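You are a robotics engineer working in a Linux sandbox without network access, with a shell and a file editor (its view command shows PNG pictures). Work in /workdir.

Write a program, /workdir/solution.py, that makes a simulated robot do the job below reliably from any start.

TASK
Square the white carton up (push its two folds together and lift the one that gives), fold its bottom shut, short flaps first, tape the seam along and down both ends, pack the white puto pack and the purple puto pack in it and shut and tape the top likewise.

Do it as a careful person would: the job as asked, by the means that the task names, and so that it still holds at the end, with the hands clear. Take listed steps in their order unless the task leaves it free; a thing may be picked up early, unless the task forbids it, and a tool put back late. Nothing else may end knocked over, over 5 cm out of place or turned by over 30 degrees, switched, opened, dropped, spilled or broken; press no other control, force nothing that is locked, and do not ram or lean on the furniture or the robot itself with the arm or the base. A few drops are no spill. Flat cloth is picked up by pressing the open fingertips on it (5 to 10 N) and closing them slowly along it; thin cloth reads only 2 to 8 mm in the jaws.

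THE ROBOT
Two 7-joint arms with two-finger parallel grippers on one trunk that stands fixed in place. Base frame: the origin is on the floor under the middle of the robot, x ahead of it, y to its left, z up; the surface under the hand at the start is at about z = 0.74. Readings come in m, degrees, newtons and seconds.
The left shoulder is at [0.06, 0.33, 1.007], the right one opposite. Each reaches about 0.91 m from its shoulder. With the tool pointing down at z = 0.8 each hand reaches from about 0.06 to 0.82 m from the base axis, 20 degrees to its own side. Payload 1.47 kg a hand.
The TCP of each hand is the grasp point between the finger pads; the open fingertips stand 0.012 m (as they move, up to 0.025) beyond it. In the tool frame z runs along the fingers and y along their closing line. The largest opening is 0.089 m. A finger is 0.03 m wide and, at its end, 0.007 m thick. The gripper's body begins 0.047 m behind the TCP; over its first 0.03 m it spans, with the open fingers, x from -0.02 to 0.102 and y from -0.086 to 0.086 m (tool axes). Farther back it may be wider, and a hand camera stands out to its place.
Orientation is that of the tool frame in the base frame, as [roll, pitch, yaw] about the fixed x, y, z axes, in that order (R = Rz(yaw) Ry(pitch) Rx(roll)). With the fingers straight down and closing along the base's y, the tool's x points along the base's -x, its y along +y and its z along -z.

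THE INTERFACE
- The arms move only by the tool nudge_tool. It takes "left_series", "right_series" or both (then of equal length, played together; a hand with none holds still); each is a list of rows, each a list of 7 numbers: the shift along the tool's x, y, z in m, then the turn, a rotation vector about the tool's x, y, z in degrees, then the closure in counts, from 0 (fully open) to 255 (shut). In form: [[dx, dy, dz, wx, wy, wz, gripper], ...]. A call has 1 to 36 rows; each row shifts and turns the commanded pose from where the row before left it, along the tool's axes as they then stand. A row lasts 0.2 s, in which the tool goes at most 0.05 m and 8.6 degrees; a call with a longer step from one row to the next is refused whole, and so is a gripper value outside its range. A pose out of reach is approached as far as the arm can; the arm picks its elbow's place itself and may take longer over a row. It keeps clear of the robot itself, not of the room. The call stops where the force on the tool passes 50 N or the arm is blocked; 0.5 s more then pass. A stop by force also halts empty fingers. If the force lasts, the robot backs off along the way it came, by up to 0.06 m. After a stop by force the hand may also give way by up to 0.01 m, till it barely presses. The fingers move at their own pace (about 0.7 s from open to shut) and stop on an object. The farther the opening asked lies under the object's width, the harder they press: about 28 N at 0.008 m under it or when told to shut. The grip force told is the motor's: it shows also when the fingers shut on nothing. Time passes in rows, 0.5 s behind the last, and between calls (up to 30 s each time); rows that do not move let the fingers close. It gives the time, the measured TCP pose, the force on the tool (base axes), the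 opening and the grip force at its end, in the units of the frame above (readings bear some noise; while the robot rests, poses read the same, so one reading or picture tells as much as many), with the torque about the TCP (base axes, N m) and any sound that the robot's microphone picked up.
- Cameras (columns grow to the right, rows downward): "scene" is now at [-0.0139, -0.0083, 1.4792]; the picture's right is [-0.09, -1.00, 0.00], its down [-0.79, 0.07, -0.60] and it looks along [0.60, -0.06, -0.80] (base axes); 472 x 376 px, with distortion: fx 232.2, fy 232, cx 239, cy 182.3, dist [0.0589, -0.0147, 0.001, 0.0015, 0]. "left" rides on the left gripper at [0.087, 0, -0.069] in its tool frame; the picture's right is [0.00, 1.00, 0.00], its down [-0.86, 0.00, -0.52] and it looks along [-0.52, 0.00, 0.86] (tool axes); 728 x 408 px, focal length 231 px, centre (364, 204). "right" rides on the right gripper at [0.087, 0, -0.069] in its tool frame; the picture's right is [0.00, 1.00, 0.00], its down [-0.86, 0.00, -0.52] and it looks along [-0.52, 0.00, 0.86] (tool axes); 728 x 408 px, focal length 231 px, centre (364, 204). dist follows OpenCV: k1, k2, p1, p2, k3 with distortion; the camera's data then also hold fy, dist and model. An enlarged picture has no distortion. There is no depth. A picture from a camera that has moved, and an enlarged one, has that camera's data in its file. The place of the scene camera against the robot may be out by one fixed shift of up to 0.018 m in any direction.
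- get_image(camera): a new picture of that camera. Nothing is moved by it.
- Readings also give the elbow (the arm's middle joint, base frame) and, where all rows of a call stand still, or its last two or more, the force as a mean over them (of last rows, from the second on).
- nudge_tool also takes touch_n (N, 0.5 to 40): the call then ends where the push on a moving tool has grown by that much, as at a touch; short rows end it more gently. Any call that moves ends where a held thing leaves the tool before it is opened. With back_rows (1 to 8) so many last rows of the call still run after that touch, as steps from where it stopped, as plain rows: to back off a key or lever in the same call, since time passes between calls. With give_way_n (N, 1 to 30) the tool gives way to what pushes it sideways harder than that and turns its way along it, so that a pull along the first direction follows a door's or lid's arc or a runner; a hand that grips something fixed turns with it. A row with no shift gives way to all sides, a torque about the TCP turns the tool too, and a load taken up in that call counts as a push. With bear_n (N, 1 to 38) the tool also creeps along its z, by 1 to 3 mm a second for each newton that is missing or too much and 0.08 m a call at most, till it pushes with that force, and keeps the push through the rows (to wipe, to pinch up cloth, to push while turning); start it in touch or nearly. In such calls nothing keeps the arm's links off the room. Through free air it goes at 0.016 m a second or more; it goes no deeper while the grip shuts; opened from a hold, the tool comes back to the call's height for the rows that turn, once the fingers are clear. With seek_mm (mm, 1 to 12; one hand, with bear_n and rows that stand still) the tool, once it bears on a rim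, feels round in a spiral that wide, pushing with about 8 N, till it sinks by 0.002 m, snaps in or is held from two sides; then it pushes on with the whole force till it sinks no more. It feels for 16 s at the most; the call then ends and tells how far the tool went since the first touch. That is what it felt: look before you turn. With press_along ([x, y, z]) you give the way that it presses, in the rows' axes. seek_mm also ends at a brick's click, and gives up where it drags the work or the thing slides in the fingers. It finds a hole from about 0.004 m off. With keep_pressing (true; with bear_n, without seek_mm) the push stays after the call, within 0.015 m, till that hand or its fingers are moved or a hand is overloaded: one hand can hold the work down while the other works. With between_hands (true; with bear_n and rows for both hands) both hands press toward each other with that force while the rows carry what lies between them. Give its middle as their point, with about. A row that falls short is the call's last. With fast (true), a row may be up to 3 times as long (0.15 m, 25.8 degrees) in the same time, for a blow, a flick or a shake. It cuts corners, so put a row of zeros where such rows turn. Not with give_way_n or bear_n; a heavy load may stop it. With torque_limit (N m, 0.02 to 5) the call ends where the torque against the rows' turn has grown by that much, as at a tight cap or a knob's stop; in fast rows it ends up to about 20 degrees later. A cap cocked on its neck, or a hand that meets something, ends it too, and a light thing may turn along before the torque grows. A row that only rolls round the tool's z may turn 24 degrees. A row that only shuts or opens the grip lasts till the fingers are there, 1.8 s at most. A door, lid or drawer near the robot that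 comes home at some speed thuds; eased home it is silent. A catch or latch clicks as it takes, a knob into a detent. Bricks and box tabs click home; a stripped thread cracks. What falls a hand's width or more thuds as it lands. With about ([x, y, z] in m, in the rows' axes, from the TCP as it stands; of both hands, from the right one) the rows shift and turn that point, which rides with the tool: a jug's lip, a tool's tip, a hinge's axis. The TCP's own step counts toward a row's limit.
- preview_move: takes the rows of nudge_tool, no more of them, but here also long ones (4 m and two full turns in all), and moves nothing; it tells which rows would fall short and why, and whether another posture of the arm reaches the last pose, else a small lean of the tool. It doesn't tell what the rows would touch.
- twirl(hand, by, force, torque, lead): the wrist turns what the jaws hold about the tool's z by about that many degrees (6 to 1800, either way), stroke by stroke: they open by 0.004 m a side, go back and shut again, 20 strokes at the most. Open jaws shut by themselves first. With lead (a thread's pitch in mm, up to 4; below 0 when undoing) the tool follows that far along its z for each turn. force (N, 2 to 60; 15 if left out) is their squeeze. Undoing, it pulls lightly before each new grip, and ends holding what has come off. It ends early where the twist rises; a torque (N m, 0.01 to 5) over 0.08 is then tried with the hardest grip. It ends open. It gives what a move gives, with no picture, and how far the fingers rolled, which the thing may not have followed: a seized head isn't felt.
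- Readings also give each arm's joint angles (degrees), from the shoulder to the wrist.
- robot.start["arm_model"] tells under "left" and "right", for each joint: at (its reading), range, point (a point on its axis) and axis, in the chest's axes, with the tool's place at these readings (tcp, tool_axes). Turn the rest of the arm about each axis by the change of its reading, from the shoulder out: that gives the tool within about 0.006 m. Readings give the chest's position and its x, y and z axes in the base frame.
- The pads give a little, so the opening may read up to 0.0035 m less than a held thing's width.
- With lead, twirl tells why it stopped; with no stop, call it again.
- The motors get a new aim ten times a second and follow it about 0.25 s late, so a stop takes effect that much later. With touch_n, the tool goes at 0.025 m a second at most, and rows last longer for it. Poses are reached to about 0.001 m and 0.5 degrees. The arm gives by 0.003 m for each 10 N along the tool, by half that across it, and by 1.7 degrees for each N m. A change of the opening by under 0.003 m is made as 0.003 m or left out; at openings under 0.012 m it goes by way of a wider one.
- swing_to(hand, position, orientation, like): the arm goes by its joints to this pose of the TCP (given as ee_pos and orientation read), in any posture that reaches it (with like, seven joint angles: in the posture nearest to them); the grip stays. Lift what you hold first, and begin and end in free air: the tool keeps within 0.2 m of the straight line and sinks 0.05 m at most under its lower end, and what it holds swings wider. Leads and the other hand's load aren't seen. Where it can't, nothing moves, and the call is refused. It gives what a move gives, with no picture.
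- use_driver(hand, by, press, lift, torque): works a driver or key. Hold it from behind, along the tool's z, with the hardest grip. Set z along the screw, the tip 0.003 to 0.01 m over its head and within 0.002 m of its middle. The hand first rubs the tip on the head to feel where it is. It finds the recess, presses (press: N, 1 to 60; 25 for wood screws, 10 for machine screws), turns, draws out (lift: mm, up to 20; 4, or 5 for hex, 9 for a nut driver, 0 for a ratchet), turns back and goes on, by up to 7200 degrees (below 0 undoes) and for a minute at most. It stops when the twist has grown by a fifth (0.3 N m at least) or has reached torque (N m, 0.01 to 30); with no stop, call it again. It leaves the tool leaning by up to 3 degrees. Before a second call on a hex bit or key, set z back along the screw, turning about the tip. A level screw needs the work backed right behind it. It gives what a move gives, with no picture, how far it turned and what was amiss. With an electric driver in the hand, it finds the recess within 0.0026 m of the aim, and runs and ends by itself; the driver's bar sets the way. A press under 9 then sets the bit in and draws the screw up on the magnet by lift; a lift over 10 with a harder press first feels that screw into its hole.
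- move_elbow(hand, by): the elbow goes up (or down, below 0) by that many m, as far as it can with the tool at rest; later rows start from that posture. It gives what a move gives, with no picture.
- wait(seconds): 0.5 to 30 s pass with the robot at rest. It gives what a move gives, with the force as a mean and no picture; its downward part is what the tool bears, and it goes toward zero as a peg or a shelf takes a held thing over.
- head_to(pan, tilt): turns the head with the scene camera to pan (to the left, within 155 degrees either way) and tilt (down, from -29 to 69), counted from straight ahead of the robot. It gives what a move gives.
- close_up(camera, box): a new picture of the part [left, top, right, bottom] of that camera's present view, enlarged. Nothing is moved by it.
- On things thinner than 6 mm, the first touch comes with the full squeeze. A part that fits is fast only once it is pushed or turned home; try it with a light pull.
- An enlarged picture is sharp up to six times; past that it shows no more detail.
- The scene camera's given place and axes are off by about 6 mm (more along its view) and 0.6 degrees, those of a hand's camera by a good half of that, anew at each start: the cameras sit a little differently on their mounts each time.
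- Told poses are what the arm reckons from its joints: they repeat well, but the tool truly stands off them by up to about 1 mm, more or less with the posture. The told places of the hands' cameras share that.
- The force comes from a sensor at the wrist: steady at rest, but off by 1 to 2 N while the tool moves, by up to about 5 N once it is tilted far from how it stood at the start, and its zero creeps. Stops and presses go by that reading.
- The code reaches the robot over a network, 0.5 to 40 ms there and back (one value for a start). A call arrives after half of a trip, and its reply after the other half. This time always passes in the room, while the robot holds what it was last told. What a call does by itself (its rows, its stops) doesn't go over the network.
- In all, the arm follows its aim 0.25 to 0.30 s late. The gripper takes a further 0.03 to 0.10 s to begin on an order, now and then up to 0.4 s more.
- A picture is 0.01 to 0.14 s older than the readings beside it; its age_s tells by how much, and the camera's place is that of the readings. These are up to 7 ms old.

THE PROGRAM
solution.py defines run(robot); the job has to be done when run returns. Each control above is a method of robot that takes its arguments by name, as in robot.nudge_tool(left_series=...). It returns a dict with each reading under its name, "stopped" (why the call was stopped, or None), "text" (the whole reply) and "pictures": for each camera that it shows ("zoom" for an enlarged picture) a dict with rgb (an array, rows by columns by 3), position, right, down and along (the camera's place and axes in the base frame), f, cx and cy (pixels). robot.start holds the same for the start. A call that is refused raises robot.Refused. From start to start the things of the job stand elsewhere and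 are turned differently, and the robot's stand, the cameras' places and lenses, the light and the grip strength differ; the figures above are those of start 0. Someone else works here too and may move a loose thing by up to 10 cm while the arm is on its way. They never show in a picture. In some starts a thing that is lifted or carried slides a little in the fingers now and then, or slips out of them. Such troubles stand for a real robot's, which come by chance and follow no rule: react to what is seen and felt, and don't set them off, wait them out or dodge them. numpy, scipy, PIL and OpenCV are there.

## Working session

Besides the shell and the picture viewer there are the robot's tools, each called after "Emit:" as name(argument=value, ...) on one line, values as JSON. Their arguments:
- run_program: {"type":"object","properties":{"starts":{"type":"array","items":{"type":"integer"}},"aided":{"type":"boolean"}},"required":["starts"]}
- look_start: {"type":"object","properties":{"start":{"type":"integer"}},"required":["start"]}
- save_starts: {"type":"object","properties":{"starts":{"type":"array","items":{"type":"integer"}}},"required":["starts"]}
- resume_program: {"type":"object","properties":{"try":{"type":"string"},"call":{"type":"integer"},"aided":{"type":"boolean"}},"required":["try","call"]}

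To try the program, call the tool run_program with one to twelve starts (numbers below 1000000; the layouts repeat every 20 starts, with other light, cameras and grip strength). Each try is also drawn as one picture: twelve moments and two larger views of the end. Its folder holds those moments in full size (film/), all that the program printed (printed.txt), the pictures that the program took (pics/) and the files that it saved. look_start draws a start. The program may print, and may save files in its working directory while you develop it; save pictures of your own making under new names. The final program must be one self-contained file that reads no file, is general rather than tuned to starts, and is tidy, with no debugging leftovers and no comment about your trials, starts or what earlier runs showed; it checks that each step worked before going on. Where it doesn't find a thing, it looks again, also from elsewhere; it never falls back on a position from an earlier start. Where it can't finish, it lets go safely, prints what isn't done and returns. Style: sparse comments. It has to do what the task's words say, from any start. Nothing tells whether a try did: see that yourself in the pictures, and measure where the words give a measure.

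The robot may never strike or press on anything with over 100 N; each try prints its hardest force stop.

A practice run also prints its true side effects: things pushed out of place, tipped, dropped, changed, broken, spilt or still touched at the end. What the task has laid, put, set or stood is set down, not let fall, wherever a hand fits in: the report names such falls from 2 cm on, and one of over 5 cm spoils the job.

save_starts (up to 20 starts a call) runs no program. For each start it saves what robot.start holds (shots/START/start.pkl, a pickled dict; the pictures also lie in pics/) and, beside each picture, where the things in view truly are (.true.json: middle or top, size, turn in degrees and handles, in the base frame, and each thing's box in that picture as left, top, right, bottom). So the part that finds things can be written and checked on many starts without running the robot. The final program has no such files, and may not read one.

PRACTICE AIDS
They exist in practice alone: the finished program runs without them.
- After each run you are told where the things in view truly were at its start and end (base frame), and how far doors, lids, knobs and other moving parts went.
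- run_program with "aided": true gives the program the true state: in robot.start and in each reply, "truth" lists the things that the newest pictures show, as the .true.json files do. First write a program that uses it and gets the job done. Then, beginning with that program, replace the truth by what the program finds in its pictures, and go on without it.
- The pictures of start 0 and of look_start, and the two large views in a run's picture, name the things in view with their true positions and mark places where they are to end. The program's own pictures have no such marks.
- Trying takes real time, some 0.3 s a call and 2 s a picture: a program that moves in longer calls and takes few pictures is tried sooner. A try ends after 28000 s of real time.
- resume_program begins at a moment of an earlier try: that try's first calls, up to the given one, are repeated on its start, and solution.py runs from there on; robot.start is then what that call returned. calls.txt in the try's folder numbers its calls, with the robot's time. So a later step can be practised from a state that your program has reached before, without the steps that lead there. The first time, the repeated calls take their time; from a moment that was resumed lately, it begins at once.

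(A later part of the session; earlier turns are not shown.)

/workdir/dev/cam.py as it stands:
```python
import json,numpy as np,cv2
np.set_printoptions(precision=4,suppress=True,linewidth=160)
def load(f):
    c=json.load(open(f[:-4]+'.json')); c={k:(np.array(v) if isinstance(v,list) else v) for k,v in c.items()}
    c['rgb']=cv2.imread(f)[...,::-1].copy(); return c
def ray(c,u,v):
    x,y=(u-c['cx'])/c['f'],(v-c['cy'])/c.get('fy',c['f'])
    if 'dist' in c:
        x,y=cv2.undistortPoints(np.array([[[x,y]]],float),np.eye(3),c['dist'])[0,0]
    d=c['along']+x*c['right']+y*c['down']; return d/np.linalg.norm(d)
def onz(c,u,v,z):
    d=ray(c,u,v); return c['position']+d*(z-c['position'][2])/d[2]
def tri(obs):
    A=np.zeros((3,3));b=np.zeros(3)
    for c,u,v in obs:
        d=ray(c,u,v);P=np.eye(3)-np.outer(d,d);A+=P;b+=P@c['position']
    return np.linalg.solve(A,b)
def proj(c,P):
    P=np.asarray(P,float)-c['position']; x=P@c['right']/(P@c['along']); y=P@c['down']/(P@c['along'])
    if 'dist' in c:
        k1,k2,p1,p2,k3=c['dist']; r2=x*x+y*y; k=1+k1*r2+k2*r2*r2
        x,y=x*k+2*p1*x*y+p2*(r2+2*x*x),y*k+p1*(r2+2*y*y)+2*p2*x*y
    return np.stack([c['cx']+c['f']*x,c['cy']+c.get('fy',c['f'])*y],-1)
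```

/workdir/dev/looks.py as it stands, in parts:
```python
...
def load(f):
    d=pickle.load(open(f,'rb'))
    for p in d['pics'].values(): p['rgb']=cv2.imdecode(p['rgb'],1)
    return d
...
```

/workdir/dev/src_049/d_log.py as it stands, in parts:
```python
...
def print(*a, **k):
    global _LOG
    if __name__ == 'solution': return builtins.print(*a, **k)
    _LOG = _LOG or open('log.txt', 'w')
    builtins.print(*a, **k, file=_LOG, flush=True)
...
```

View /workdir/dev/m.png

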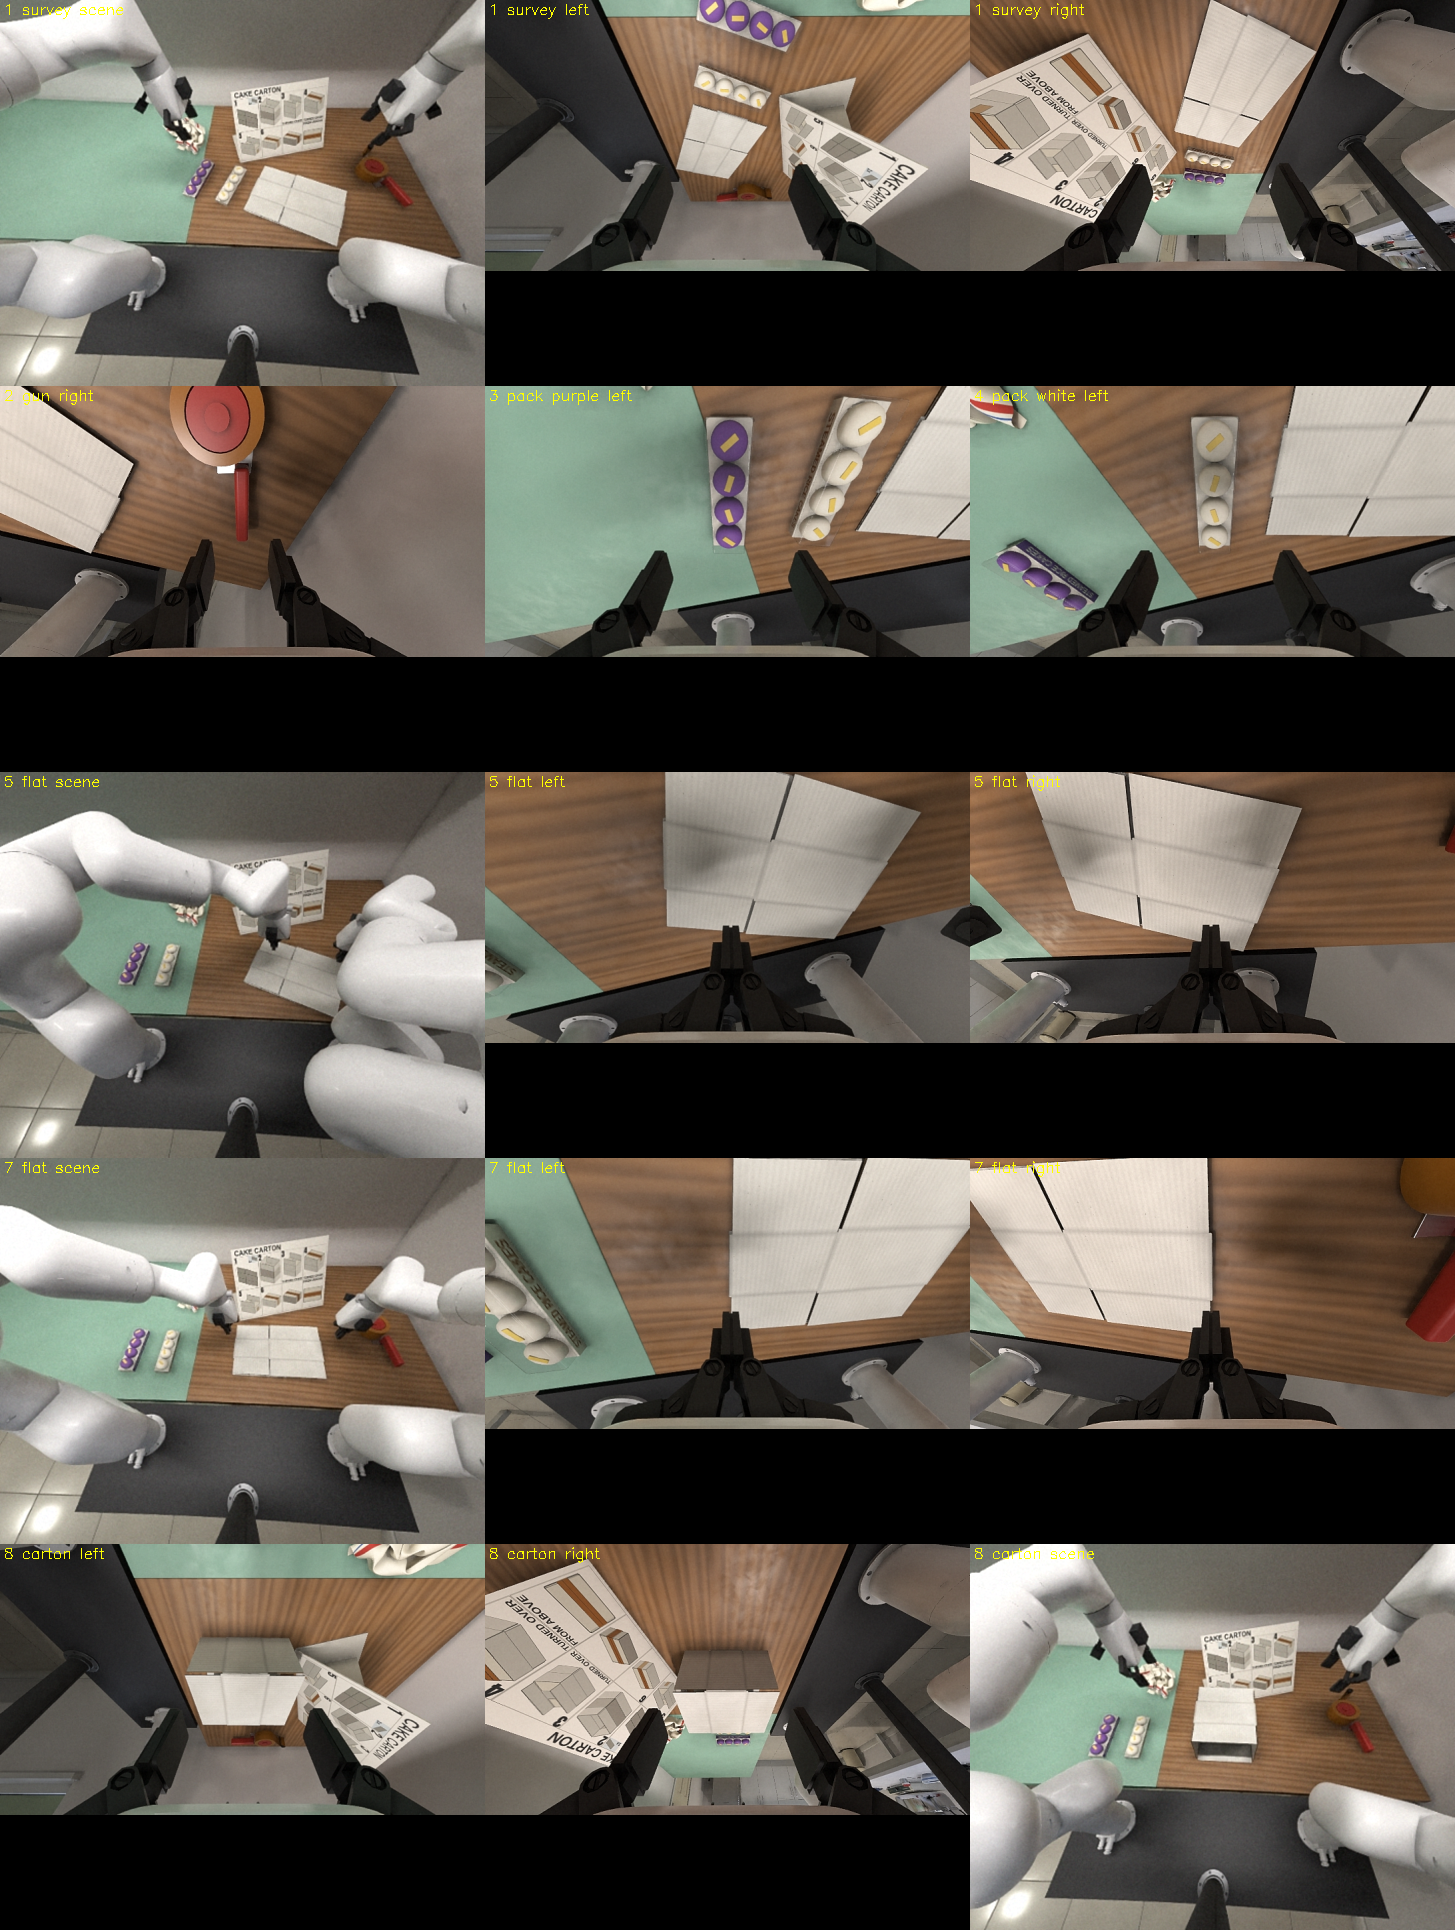

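```bash
cd /workdir && cat > dev/data.py <<'E'
import sys,pickle,glob,cv2,numpy as np,re
sys.path.insert(0,'/workdir/dev')
from looks import load,sheet
def files(pat='*'):
    return sorted(f for p in pat.split(',') for f in glob.glob(f'/workdir/runs/{p}*/look*.pkl'))
_IDX='/workdir/dev/idx.pkl'
def index(pat='*'):
    try: I=pickle.load(open(_IDX,'rb'))
    except Exception: I={}
    n=len(I)
    for f in files(pat):
        if f not in I:
            d=pickle.load(open(f,'rb')); I[f]=dict(label=d['label'],where=d['where'].split(':')[0],stance=d['prior'][2] if d['prior'] and len(d['prior'])==3 else None)
    if len(I)>n: pickle.dump(I,open(_IDX,'wb'))
    return {f:I[f] for f in files(pat)}
def pick(label,pat='*',**k):
    return [f for f,i in index(pat).items() if re.match(label,i['label']) and all(i[a]==b for a,b in k.items())]
def name(f): return f.split('/')[-2].replace('_start','.')+'#'+f[-7:-4].lstrip('0')
def byname(n):
    a,b=n.split('#'); return f"/workdir/runs/{a.replace('.','_start')}/look{int(b):03d}.pkl"
def C(L,n): return np.array(L['truth'][n]['centre'])
def flat(L):
    a,b=C(L,'white carton left wall'),C(L,'white carton back wall'); u=(b-a)*[1,1,0]; u/=np.linalg.norm(u); c=a+.111*u; c[2]=.74
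    return c,np.degrees(np.arctan2(u[1],u[0]))
def box(L):
    a,b=C(L,'white carton left wall'),C(L,'white carton right wall'); d=a-b
    if d[1]<0: d=-d
    return (a+b)/2,np.degrees(np.arctan2(d[1],d[0]))-90
E
python3 - <<'E'
import sys; sys.path.insert(0,'dev')
from data import *
from cam import proj
import matplotlib; matplotlib.use('Agg'); import matplotlib.pyplot as plt
E
python3 - <<'E'
import sys; sys.path.insert(0,'dev')
from data import *
from cam import proj
np.set_printoptions(precision=2,suppress=True)
L=load(pick('survey')[0]); print({k:(v if k!='rgb' else v.shape) for k,v in L['pics']['scene'].items()}); print(L['now'].keys())
rng=np.random.default_rng(0)
def ab(p,P):
    p={k:(np.array(v) if isinstance(v,list) else v) for k,v in p.items()}
    uv=proj(p,P).round().astype(int); H,W=p['rgb'].shape[:2]; ok=(uv[:,0]>=0)&(uv[:,0]<W)&(uv[:,1]>=0)&(uv[:,1]<H)
    if ok.sum()<3: return '      -        '
    c=cv2.GaussianBlur(p['rgb'].astype(np.float32),(0,0),.7)[uv[ok,1],uv[ok,0]]; l=np.log(c+4)
    return '%5.2f %5.2f %3d'%(np.median(l[:,0]-l[:,1]),np.median(l[:,1]-l[:,2]),np.median(c[:,1]))
R=lambda c,s:np.array(c)+rng.uniform(-1,1,(200,3))*s
print('                 wood             mat              card             wall             tape top         tail')
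for run in sorted({f.split('/')[-2] for f in files()}):
  fs=pick('carton',run,stance='upright')
  if not fs: continue
  L=load(fs[-1]); c,_=box(L)
  for k,p in L['pics'].items():
    s={'left':1,'right':-1,'scene':1}[k]
    print(run[-2:],k[0],*[ab(p,P)+' |' for P in (R((c[0],c[1]+s*.19,.74),(.07,.03,0)),R((c[0]+.05,.45,.74),(.05,.05,0)),R((c[0]+.05,c[1],.843),(.015,.08,0)),R((c[0]+.05,c[1]+s*.113,.79),(.012,0,.03)) if k!='scene' else R((c[0]-.078,c[1],.79),(0,.08,.03)),R((c[0],c[1],.843),(.012,.08,0)),R((c[0],c[1]+s*.113,.82),(.012,0,.01)))])
E
```

```text
{'position': array([-0.01, -0.02,  1.49]), 'right': array([-0.22, -0.98,  0.  ]), 'down': array([-0.71,  0.16, -0.69]), 'along': array([ 0.67, -0.15, -0.73]), 'f': 214.9, 'cx': 239.0, 'cy': 182.3, 'fy': 214.7, 'dist': array([ 0.06, -0.01,  0.  ,  0.  ,  0.  ]), 'model': 'radial', 'age_s': 0.035, 'rgb': (376, 472, 3)}
dict_keys(['time', 'left_ee_pos', 'left_orientation', 'left_wrist_force', 'left_wrist_torque', 'left_finger_gap', 'left_grip_force', 'left_joint angles', 'left_elbow', 'right_ee_pos', 'right_orientation', 'right_wrist_force', 'right_wrist_torque', 'right_finger_gap', 'right_grip_force', 'right_joint angles', 'right_elbow'])
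                 wood             mat              card             wall             tape top         tail
20 l  0.21  0.23 128 |       -         | -0.02  0.00 241 |  0.03  0.08 135 |  0.38  0.80 121 |  0.45  0.97  66 |
20 r  0.18  0.15  94 | -0.24  0.08 147 | -0.02 -0.00 182 |  0.13  0.11  60 |  0.37  0.71  93 |  0.55  1.09  29 |
20 s  0.23  0.28 109 | -0.26  0.08 179 | -0.02  0.00 224 |  0.02  0.05  95 |  0.38  0.85 110 |  0.12  0.18 163 |
22 l  0.29  0.33  92 |       -         |  0.06  0.10 180 |  0.11  0.18  89 |  0.48  0.98  88 |  0.55  1.24  43 |
22 r  0.27  0.28 112 | -0.17  0.17 170 |  0.05  0.09 221 |  0.19  0.21  74 |  0.46  0.87 112 |  0.62  1.24  36 |
22 s  0.32  0.38 103 | -0.18  0.16 167 |  0.05  0.08 223 |  0.12  0.13  97 |  0.47  0.97 109 |  0.32  0.38  83 |
26 l  0.28  0.33  74 |       -         |  0.03  0.08 144 |  0.09  0.14  96 |  0.46  0.91  68 |  0.52  1.20  45 |
26 r  0.24  0.23  65 | -0.21  0.16 121 |  0.03  0.07 139 |  0.18  0.18  46 |  0.44  0.77  67 |  0.63  1.26  22 |
26 s  0.29  0.37  95 | -0.22  0.17 172 |  0.03  0.07 198 |  0.08  0.10 103 |  0.45  0.97  94 |  0.43  0.80  97 |
29 l  0.19  0.24 120 |       -         | -0.02  0.04 141 | -0.00  0.06 129 | -0.03  0.04 139 |  0.13  0.15  97 |
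29 r  0.19  0.20 103 |  0.01  0.07 107 |  0.08  0.10  80 |  0.12  0.12  71 |  0.08  0.10  76 |  0.10  0.11  75 |
29 s  0.29  0.34 121 |  0.03 -0.00 135 |  0.03  0.05 201 |  0.26  0.27  37 |  0.03  0.05 196 |  0.28  0.32  89 |
31 l  0.26  0.29 115 |       -         |  0.03  0.05 208 |  0.08  0.13 122 |  0.44  0.87 104 |  0.50  1.07  61 |
31 r  0.26  0.23 115 | -0.17  0.13 180 |  0.05  0.05 223 |  0.19  0.18  77 |  0.44  0.80 115 |  0.60  1.19  38 |
31 s  0.29  0.35 113 | -0.20  0.13 181 |  0.04  0.06 224 |  0.09  0.12  99 |  0.40  0.73 115 |  0.06  0.07 213 |
32 l  0.24  0.28  85 |       -         | -0.00  0.05 167 |  0.06  0.11  93 |  0.42  0.88  81 |  0.49  1.15  45 |
32 r  0.22  0.22  96 | -0.22  0.13 152 |  0.01  0.05 185 |  0.13  0.13  67 |  0.42  0.74  92 |  0.56  1.19  33 |
32 s  0.34  0.39  82 | -0.18  0.17 138 |  0.07  0.09 170 |  0.14  0.11  75 |  0.48  0.89  82 |  0.19  0.19 133 |
34 l  0.30  0.30  89 |       -         |  0.06  0.06 171 |  0.12  0.16  98 |  0.48  0.90  84 |  0.56  1.22  49 |
34 r  0.26  0.23  98 | -0.18  0.14 152 |  0.04  0.05 191 |  0.18  0.18  65 |  0.45  0.79  97 |  0.61  1.20  31 |
34 s  0.31  0.34  85 | -0.21  0.14 138 |  0.03  0.05 177 |  0.10  0.11  92 |  0.46  0.94  86 |  0.31  0.35  65 |Traceback (most recent call last):
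  File "<stdin>", line 4, in <module>
ModuleNotFoundError: No module named 'matplotlib'
```

```bash
cd /workdir && python3 - <<'E'
import sys; sys.path.insert(0,'dev')
from data import *
for n in ('058.31#8','058.31#10','058.31#16','058.31#28'):
    L=load(byname(n)); c,y=box(L); print(n,L['label'],L['prior'][2],c,round(y,1))
    if n[-2:] in('10','16'):
      for k,t in sorted(L['truth'].items()):
        if k in L['fresh'] and 'carton' in k and 'leaf' not in k: print('  ',k[13:],(np.array(t.get('centre',t.get('top')))-[*c[:2],.74]).round(4),t.get('size'),t.get('now'),t.get('foot_top_z'))
print(L['truth']['red tape gun'])
E
python3 dev/looks.py 058_start31 4 364 9 11 13 15 17 21 30lr 25s 26s >/dev/null
```

```text
058.31#8 carton lying [ 0.412 -0.024  0.818] -0.5
058.31#10 carton inverted [ 0.4105 -0.0925  0.865 ] 0.3
    [-0.0775 -0.0005  0.125 ] [0.22, 0.1, 0.003] None [0.816, 0.915]
   back bottom flap [0.0765 0.0005 0.213 ] None 0.0 None
   back top flap [0.0755 0.0005 0.038 ] None 0.7 None
   back wall [0.0765 0.0005 0.125 ] None 90.0 None
   front bottom flap [-0.0775 -0.0005  0.213 ] None 0.1 None
   front top flap [-0.0775 -0.0005  0.038 ] None 0.1 None
   inside [-0.0005  0.0005  0.17  ] [0.208, 0.138] None None
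   left bottom flap [-0.0005  0.1115  0.21  ] None 0.0 None
   left top flap [-0.0005  0.1115  0.041 ] None 0.0 None
   left wall [-0.0005  0.1115  0.125 ] None 90.0 None
   right bottom flap [-0.0005 -0.1115  0.21  ] None -0.0 None
   right top flap [-0.0005 -0.1115  0.041 ] None -0.0 None
   right wall [ 0.0005 -0.1115  0.125 ] None 90.0 None
058.31#16 carton inverted [ 0.4115 -0.0925  0.865 ] 0.3
    [-0.0765 -0.0005  0.125 ] [0.22, 0.1, 0.003] None [0.816, 0.915]
   back bottom flap [ 0.0485 -0.0005  0.201 ] None 48.6 None
   back top flap [ 0.0755 -0.0005  0.038 ] None 1.5 None
   back wall [ 0.0765 -0.0005  0.125 ] None 90.3 None
   front bottom flap [-0.0485 -0.0005  0.202 ] None 46.4 None
   front top flap [-0.0755 -0.0005  0.038 ] None 1.1 None
   inside [0.0005 0.0005 0.17  ] [0.208, 0.138] None None
   left bottom flap [-0.0005  0.0735  0.174 ] None 86.9 None
   left top flap [-0.0005  0.1115  0.041 ] None -0.0 None
   left wall [-0.0005  0.1115  0.125 ] None 89.7 None
   right bottom flap [ 0.0005 -0.0735  0.174 ] None 87.1 None
   right top flap [ 0.0005 -0.1115  0.041 ] None -0.0 None
   right wall [ 0.0005 -0.1115  0.125 ] None 89.7 None
058.31#28 carton upright [ 0.4115 -0.0905  0.791 ] -0.3
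{'name': 'red tape gun', 'centre': [0.494, -0.549, 0.769], 'size': [0.307, 0.125, 0.058], 'yaw': 5.0, 'tilt': 0, 'foot_top_z': [0.74, 0.798], 'handles': [[0.402, -0.575, 0.769]]}
```

View /workdir/dev/m.png

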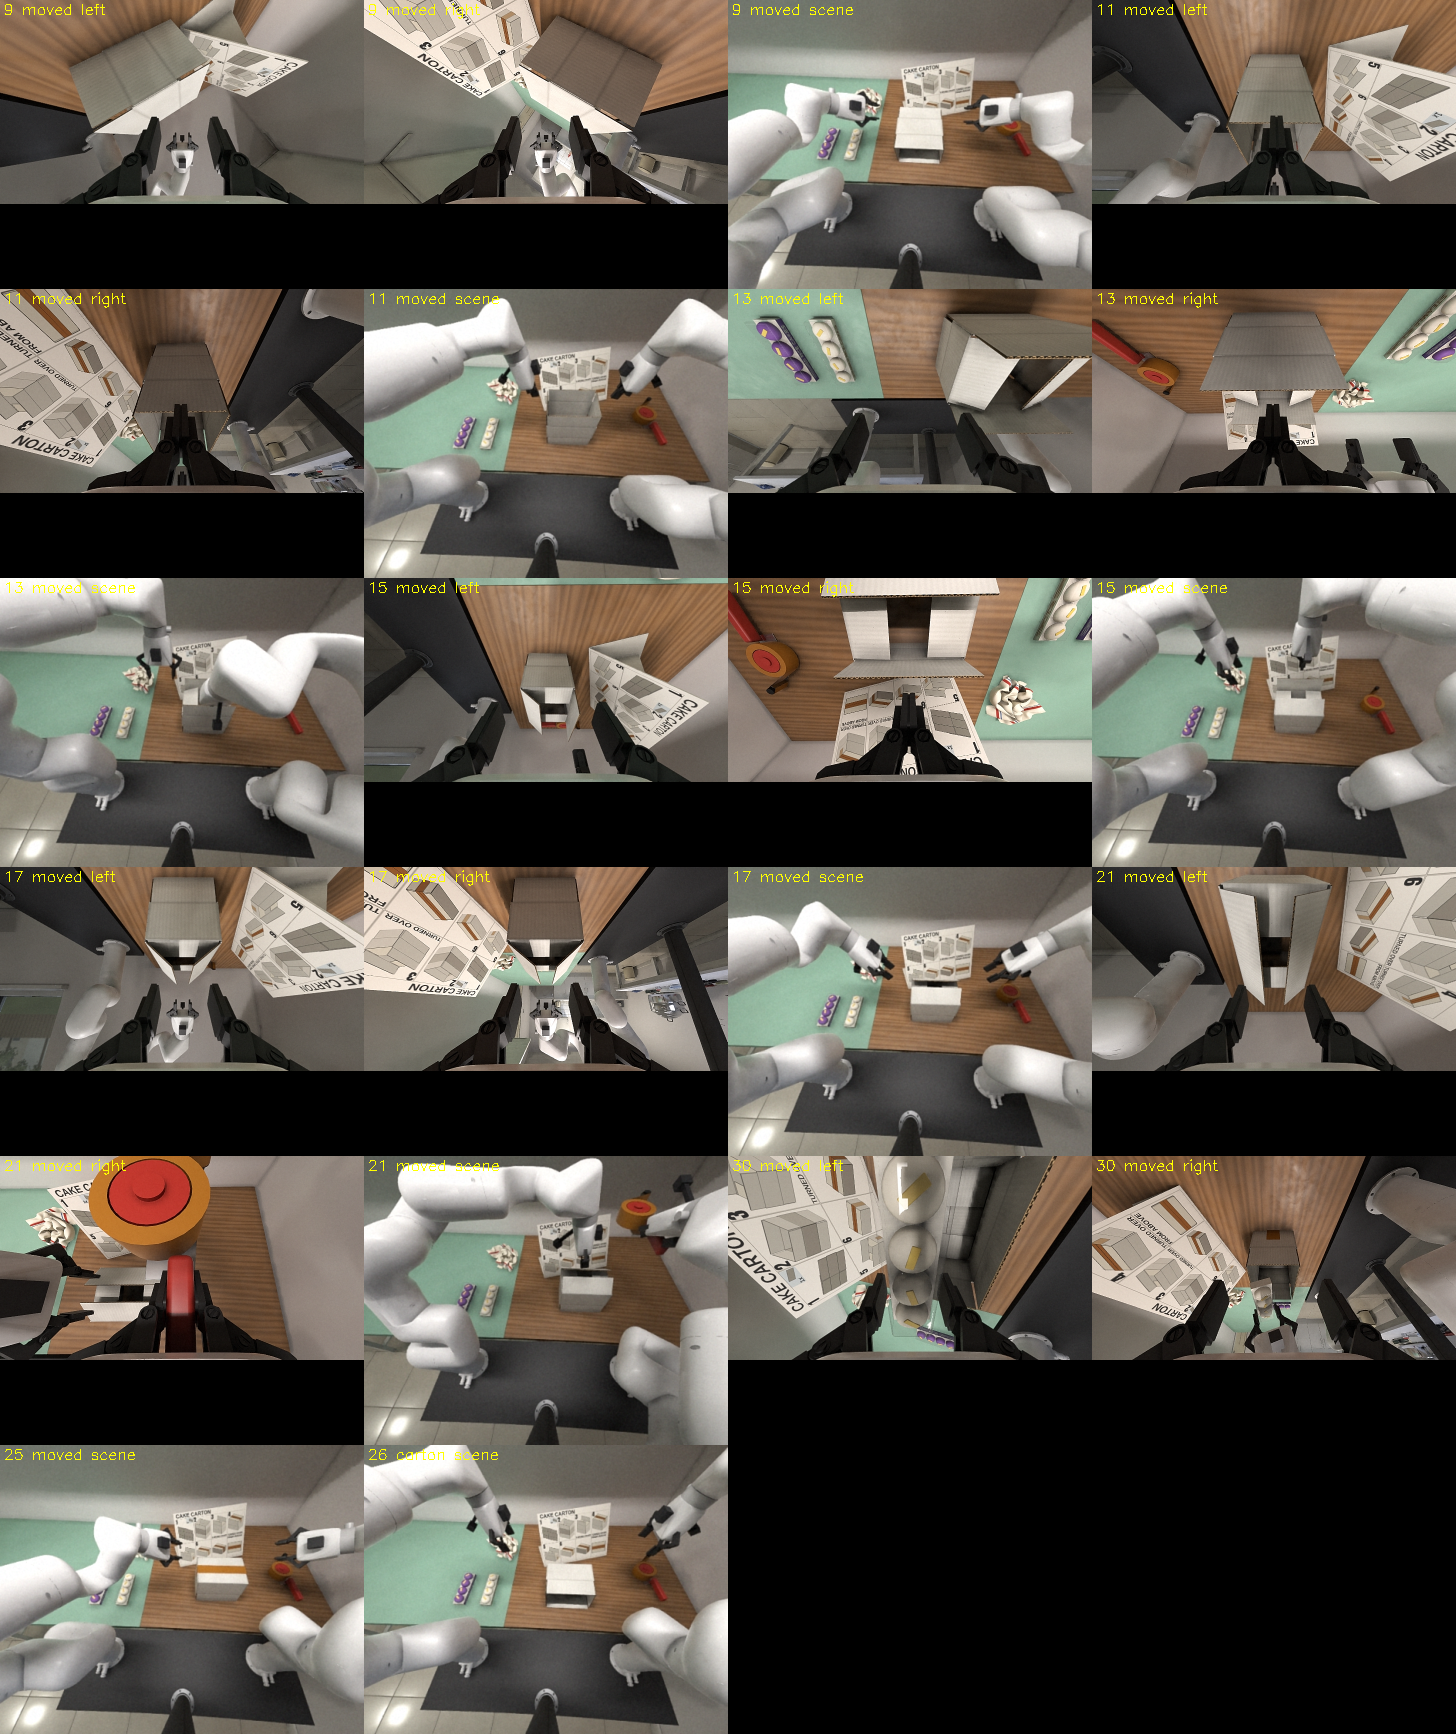

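```bash
cd /workdir && ls dev dev/src && wc -l dev/src/* && ls runs | tail -20
```

```text
dev:
br.py
build.sh
cam.py
crop.py
data.py
ev.sh
exp.py
fake.py
g.py
g2.py
gunview.py
idx.pkl
ik.py
ik10.py
ik11.py
ik2.py
ik3.py
ik4.py
ik5.py
ik6.py
ik7.py
ik8.py
ik9.py
kin.py
l2.sh
l3.sh
last.sh
lay.py
lg.py
lib0.py
lib1.py
log.sh
looks.py
m.png
m1.png
mont.py
o0.742.png
o0.785.png
ov.py
src
src_049
tab.py
tail.py
top.py

dev/src:
a_motion.py
b_truth.py
c_job.py
d_log.py
  269 dev/src/a_motion.py
   74 dev/src/b_truth.py
  487 dev/src/c_job.py
   45 dev/src/d_log.py
  875 total
049_start14
049_start3
049_start6
050_start6
051_start6
052_start6
053_start6
054_start6
055_start6
056_start6
057_start20
057_start23
057_start26
057_start34
058_start22
058_start26
058_start29
058_start31
058_start32
058_start34
```

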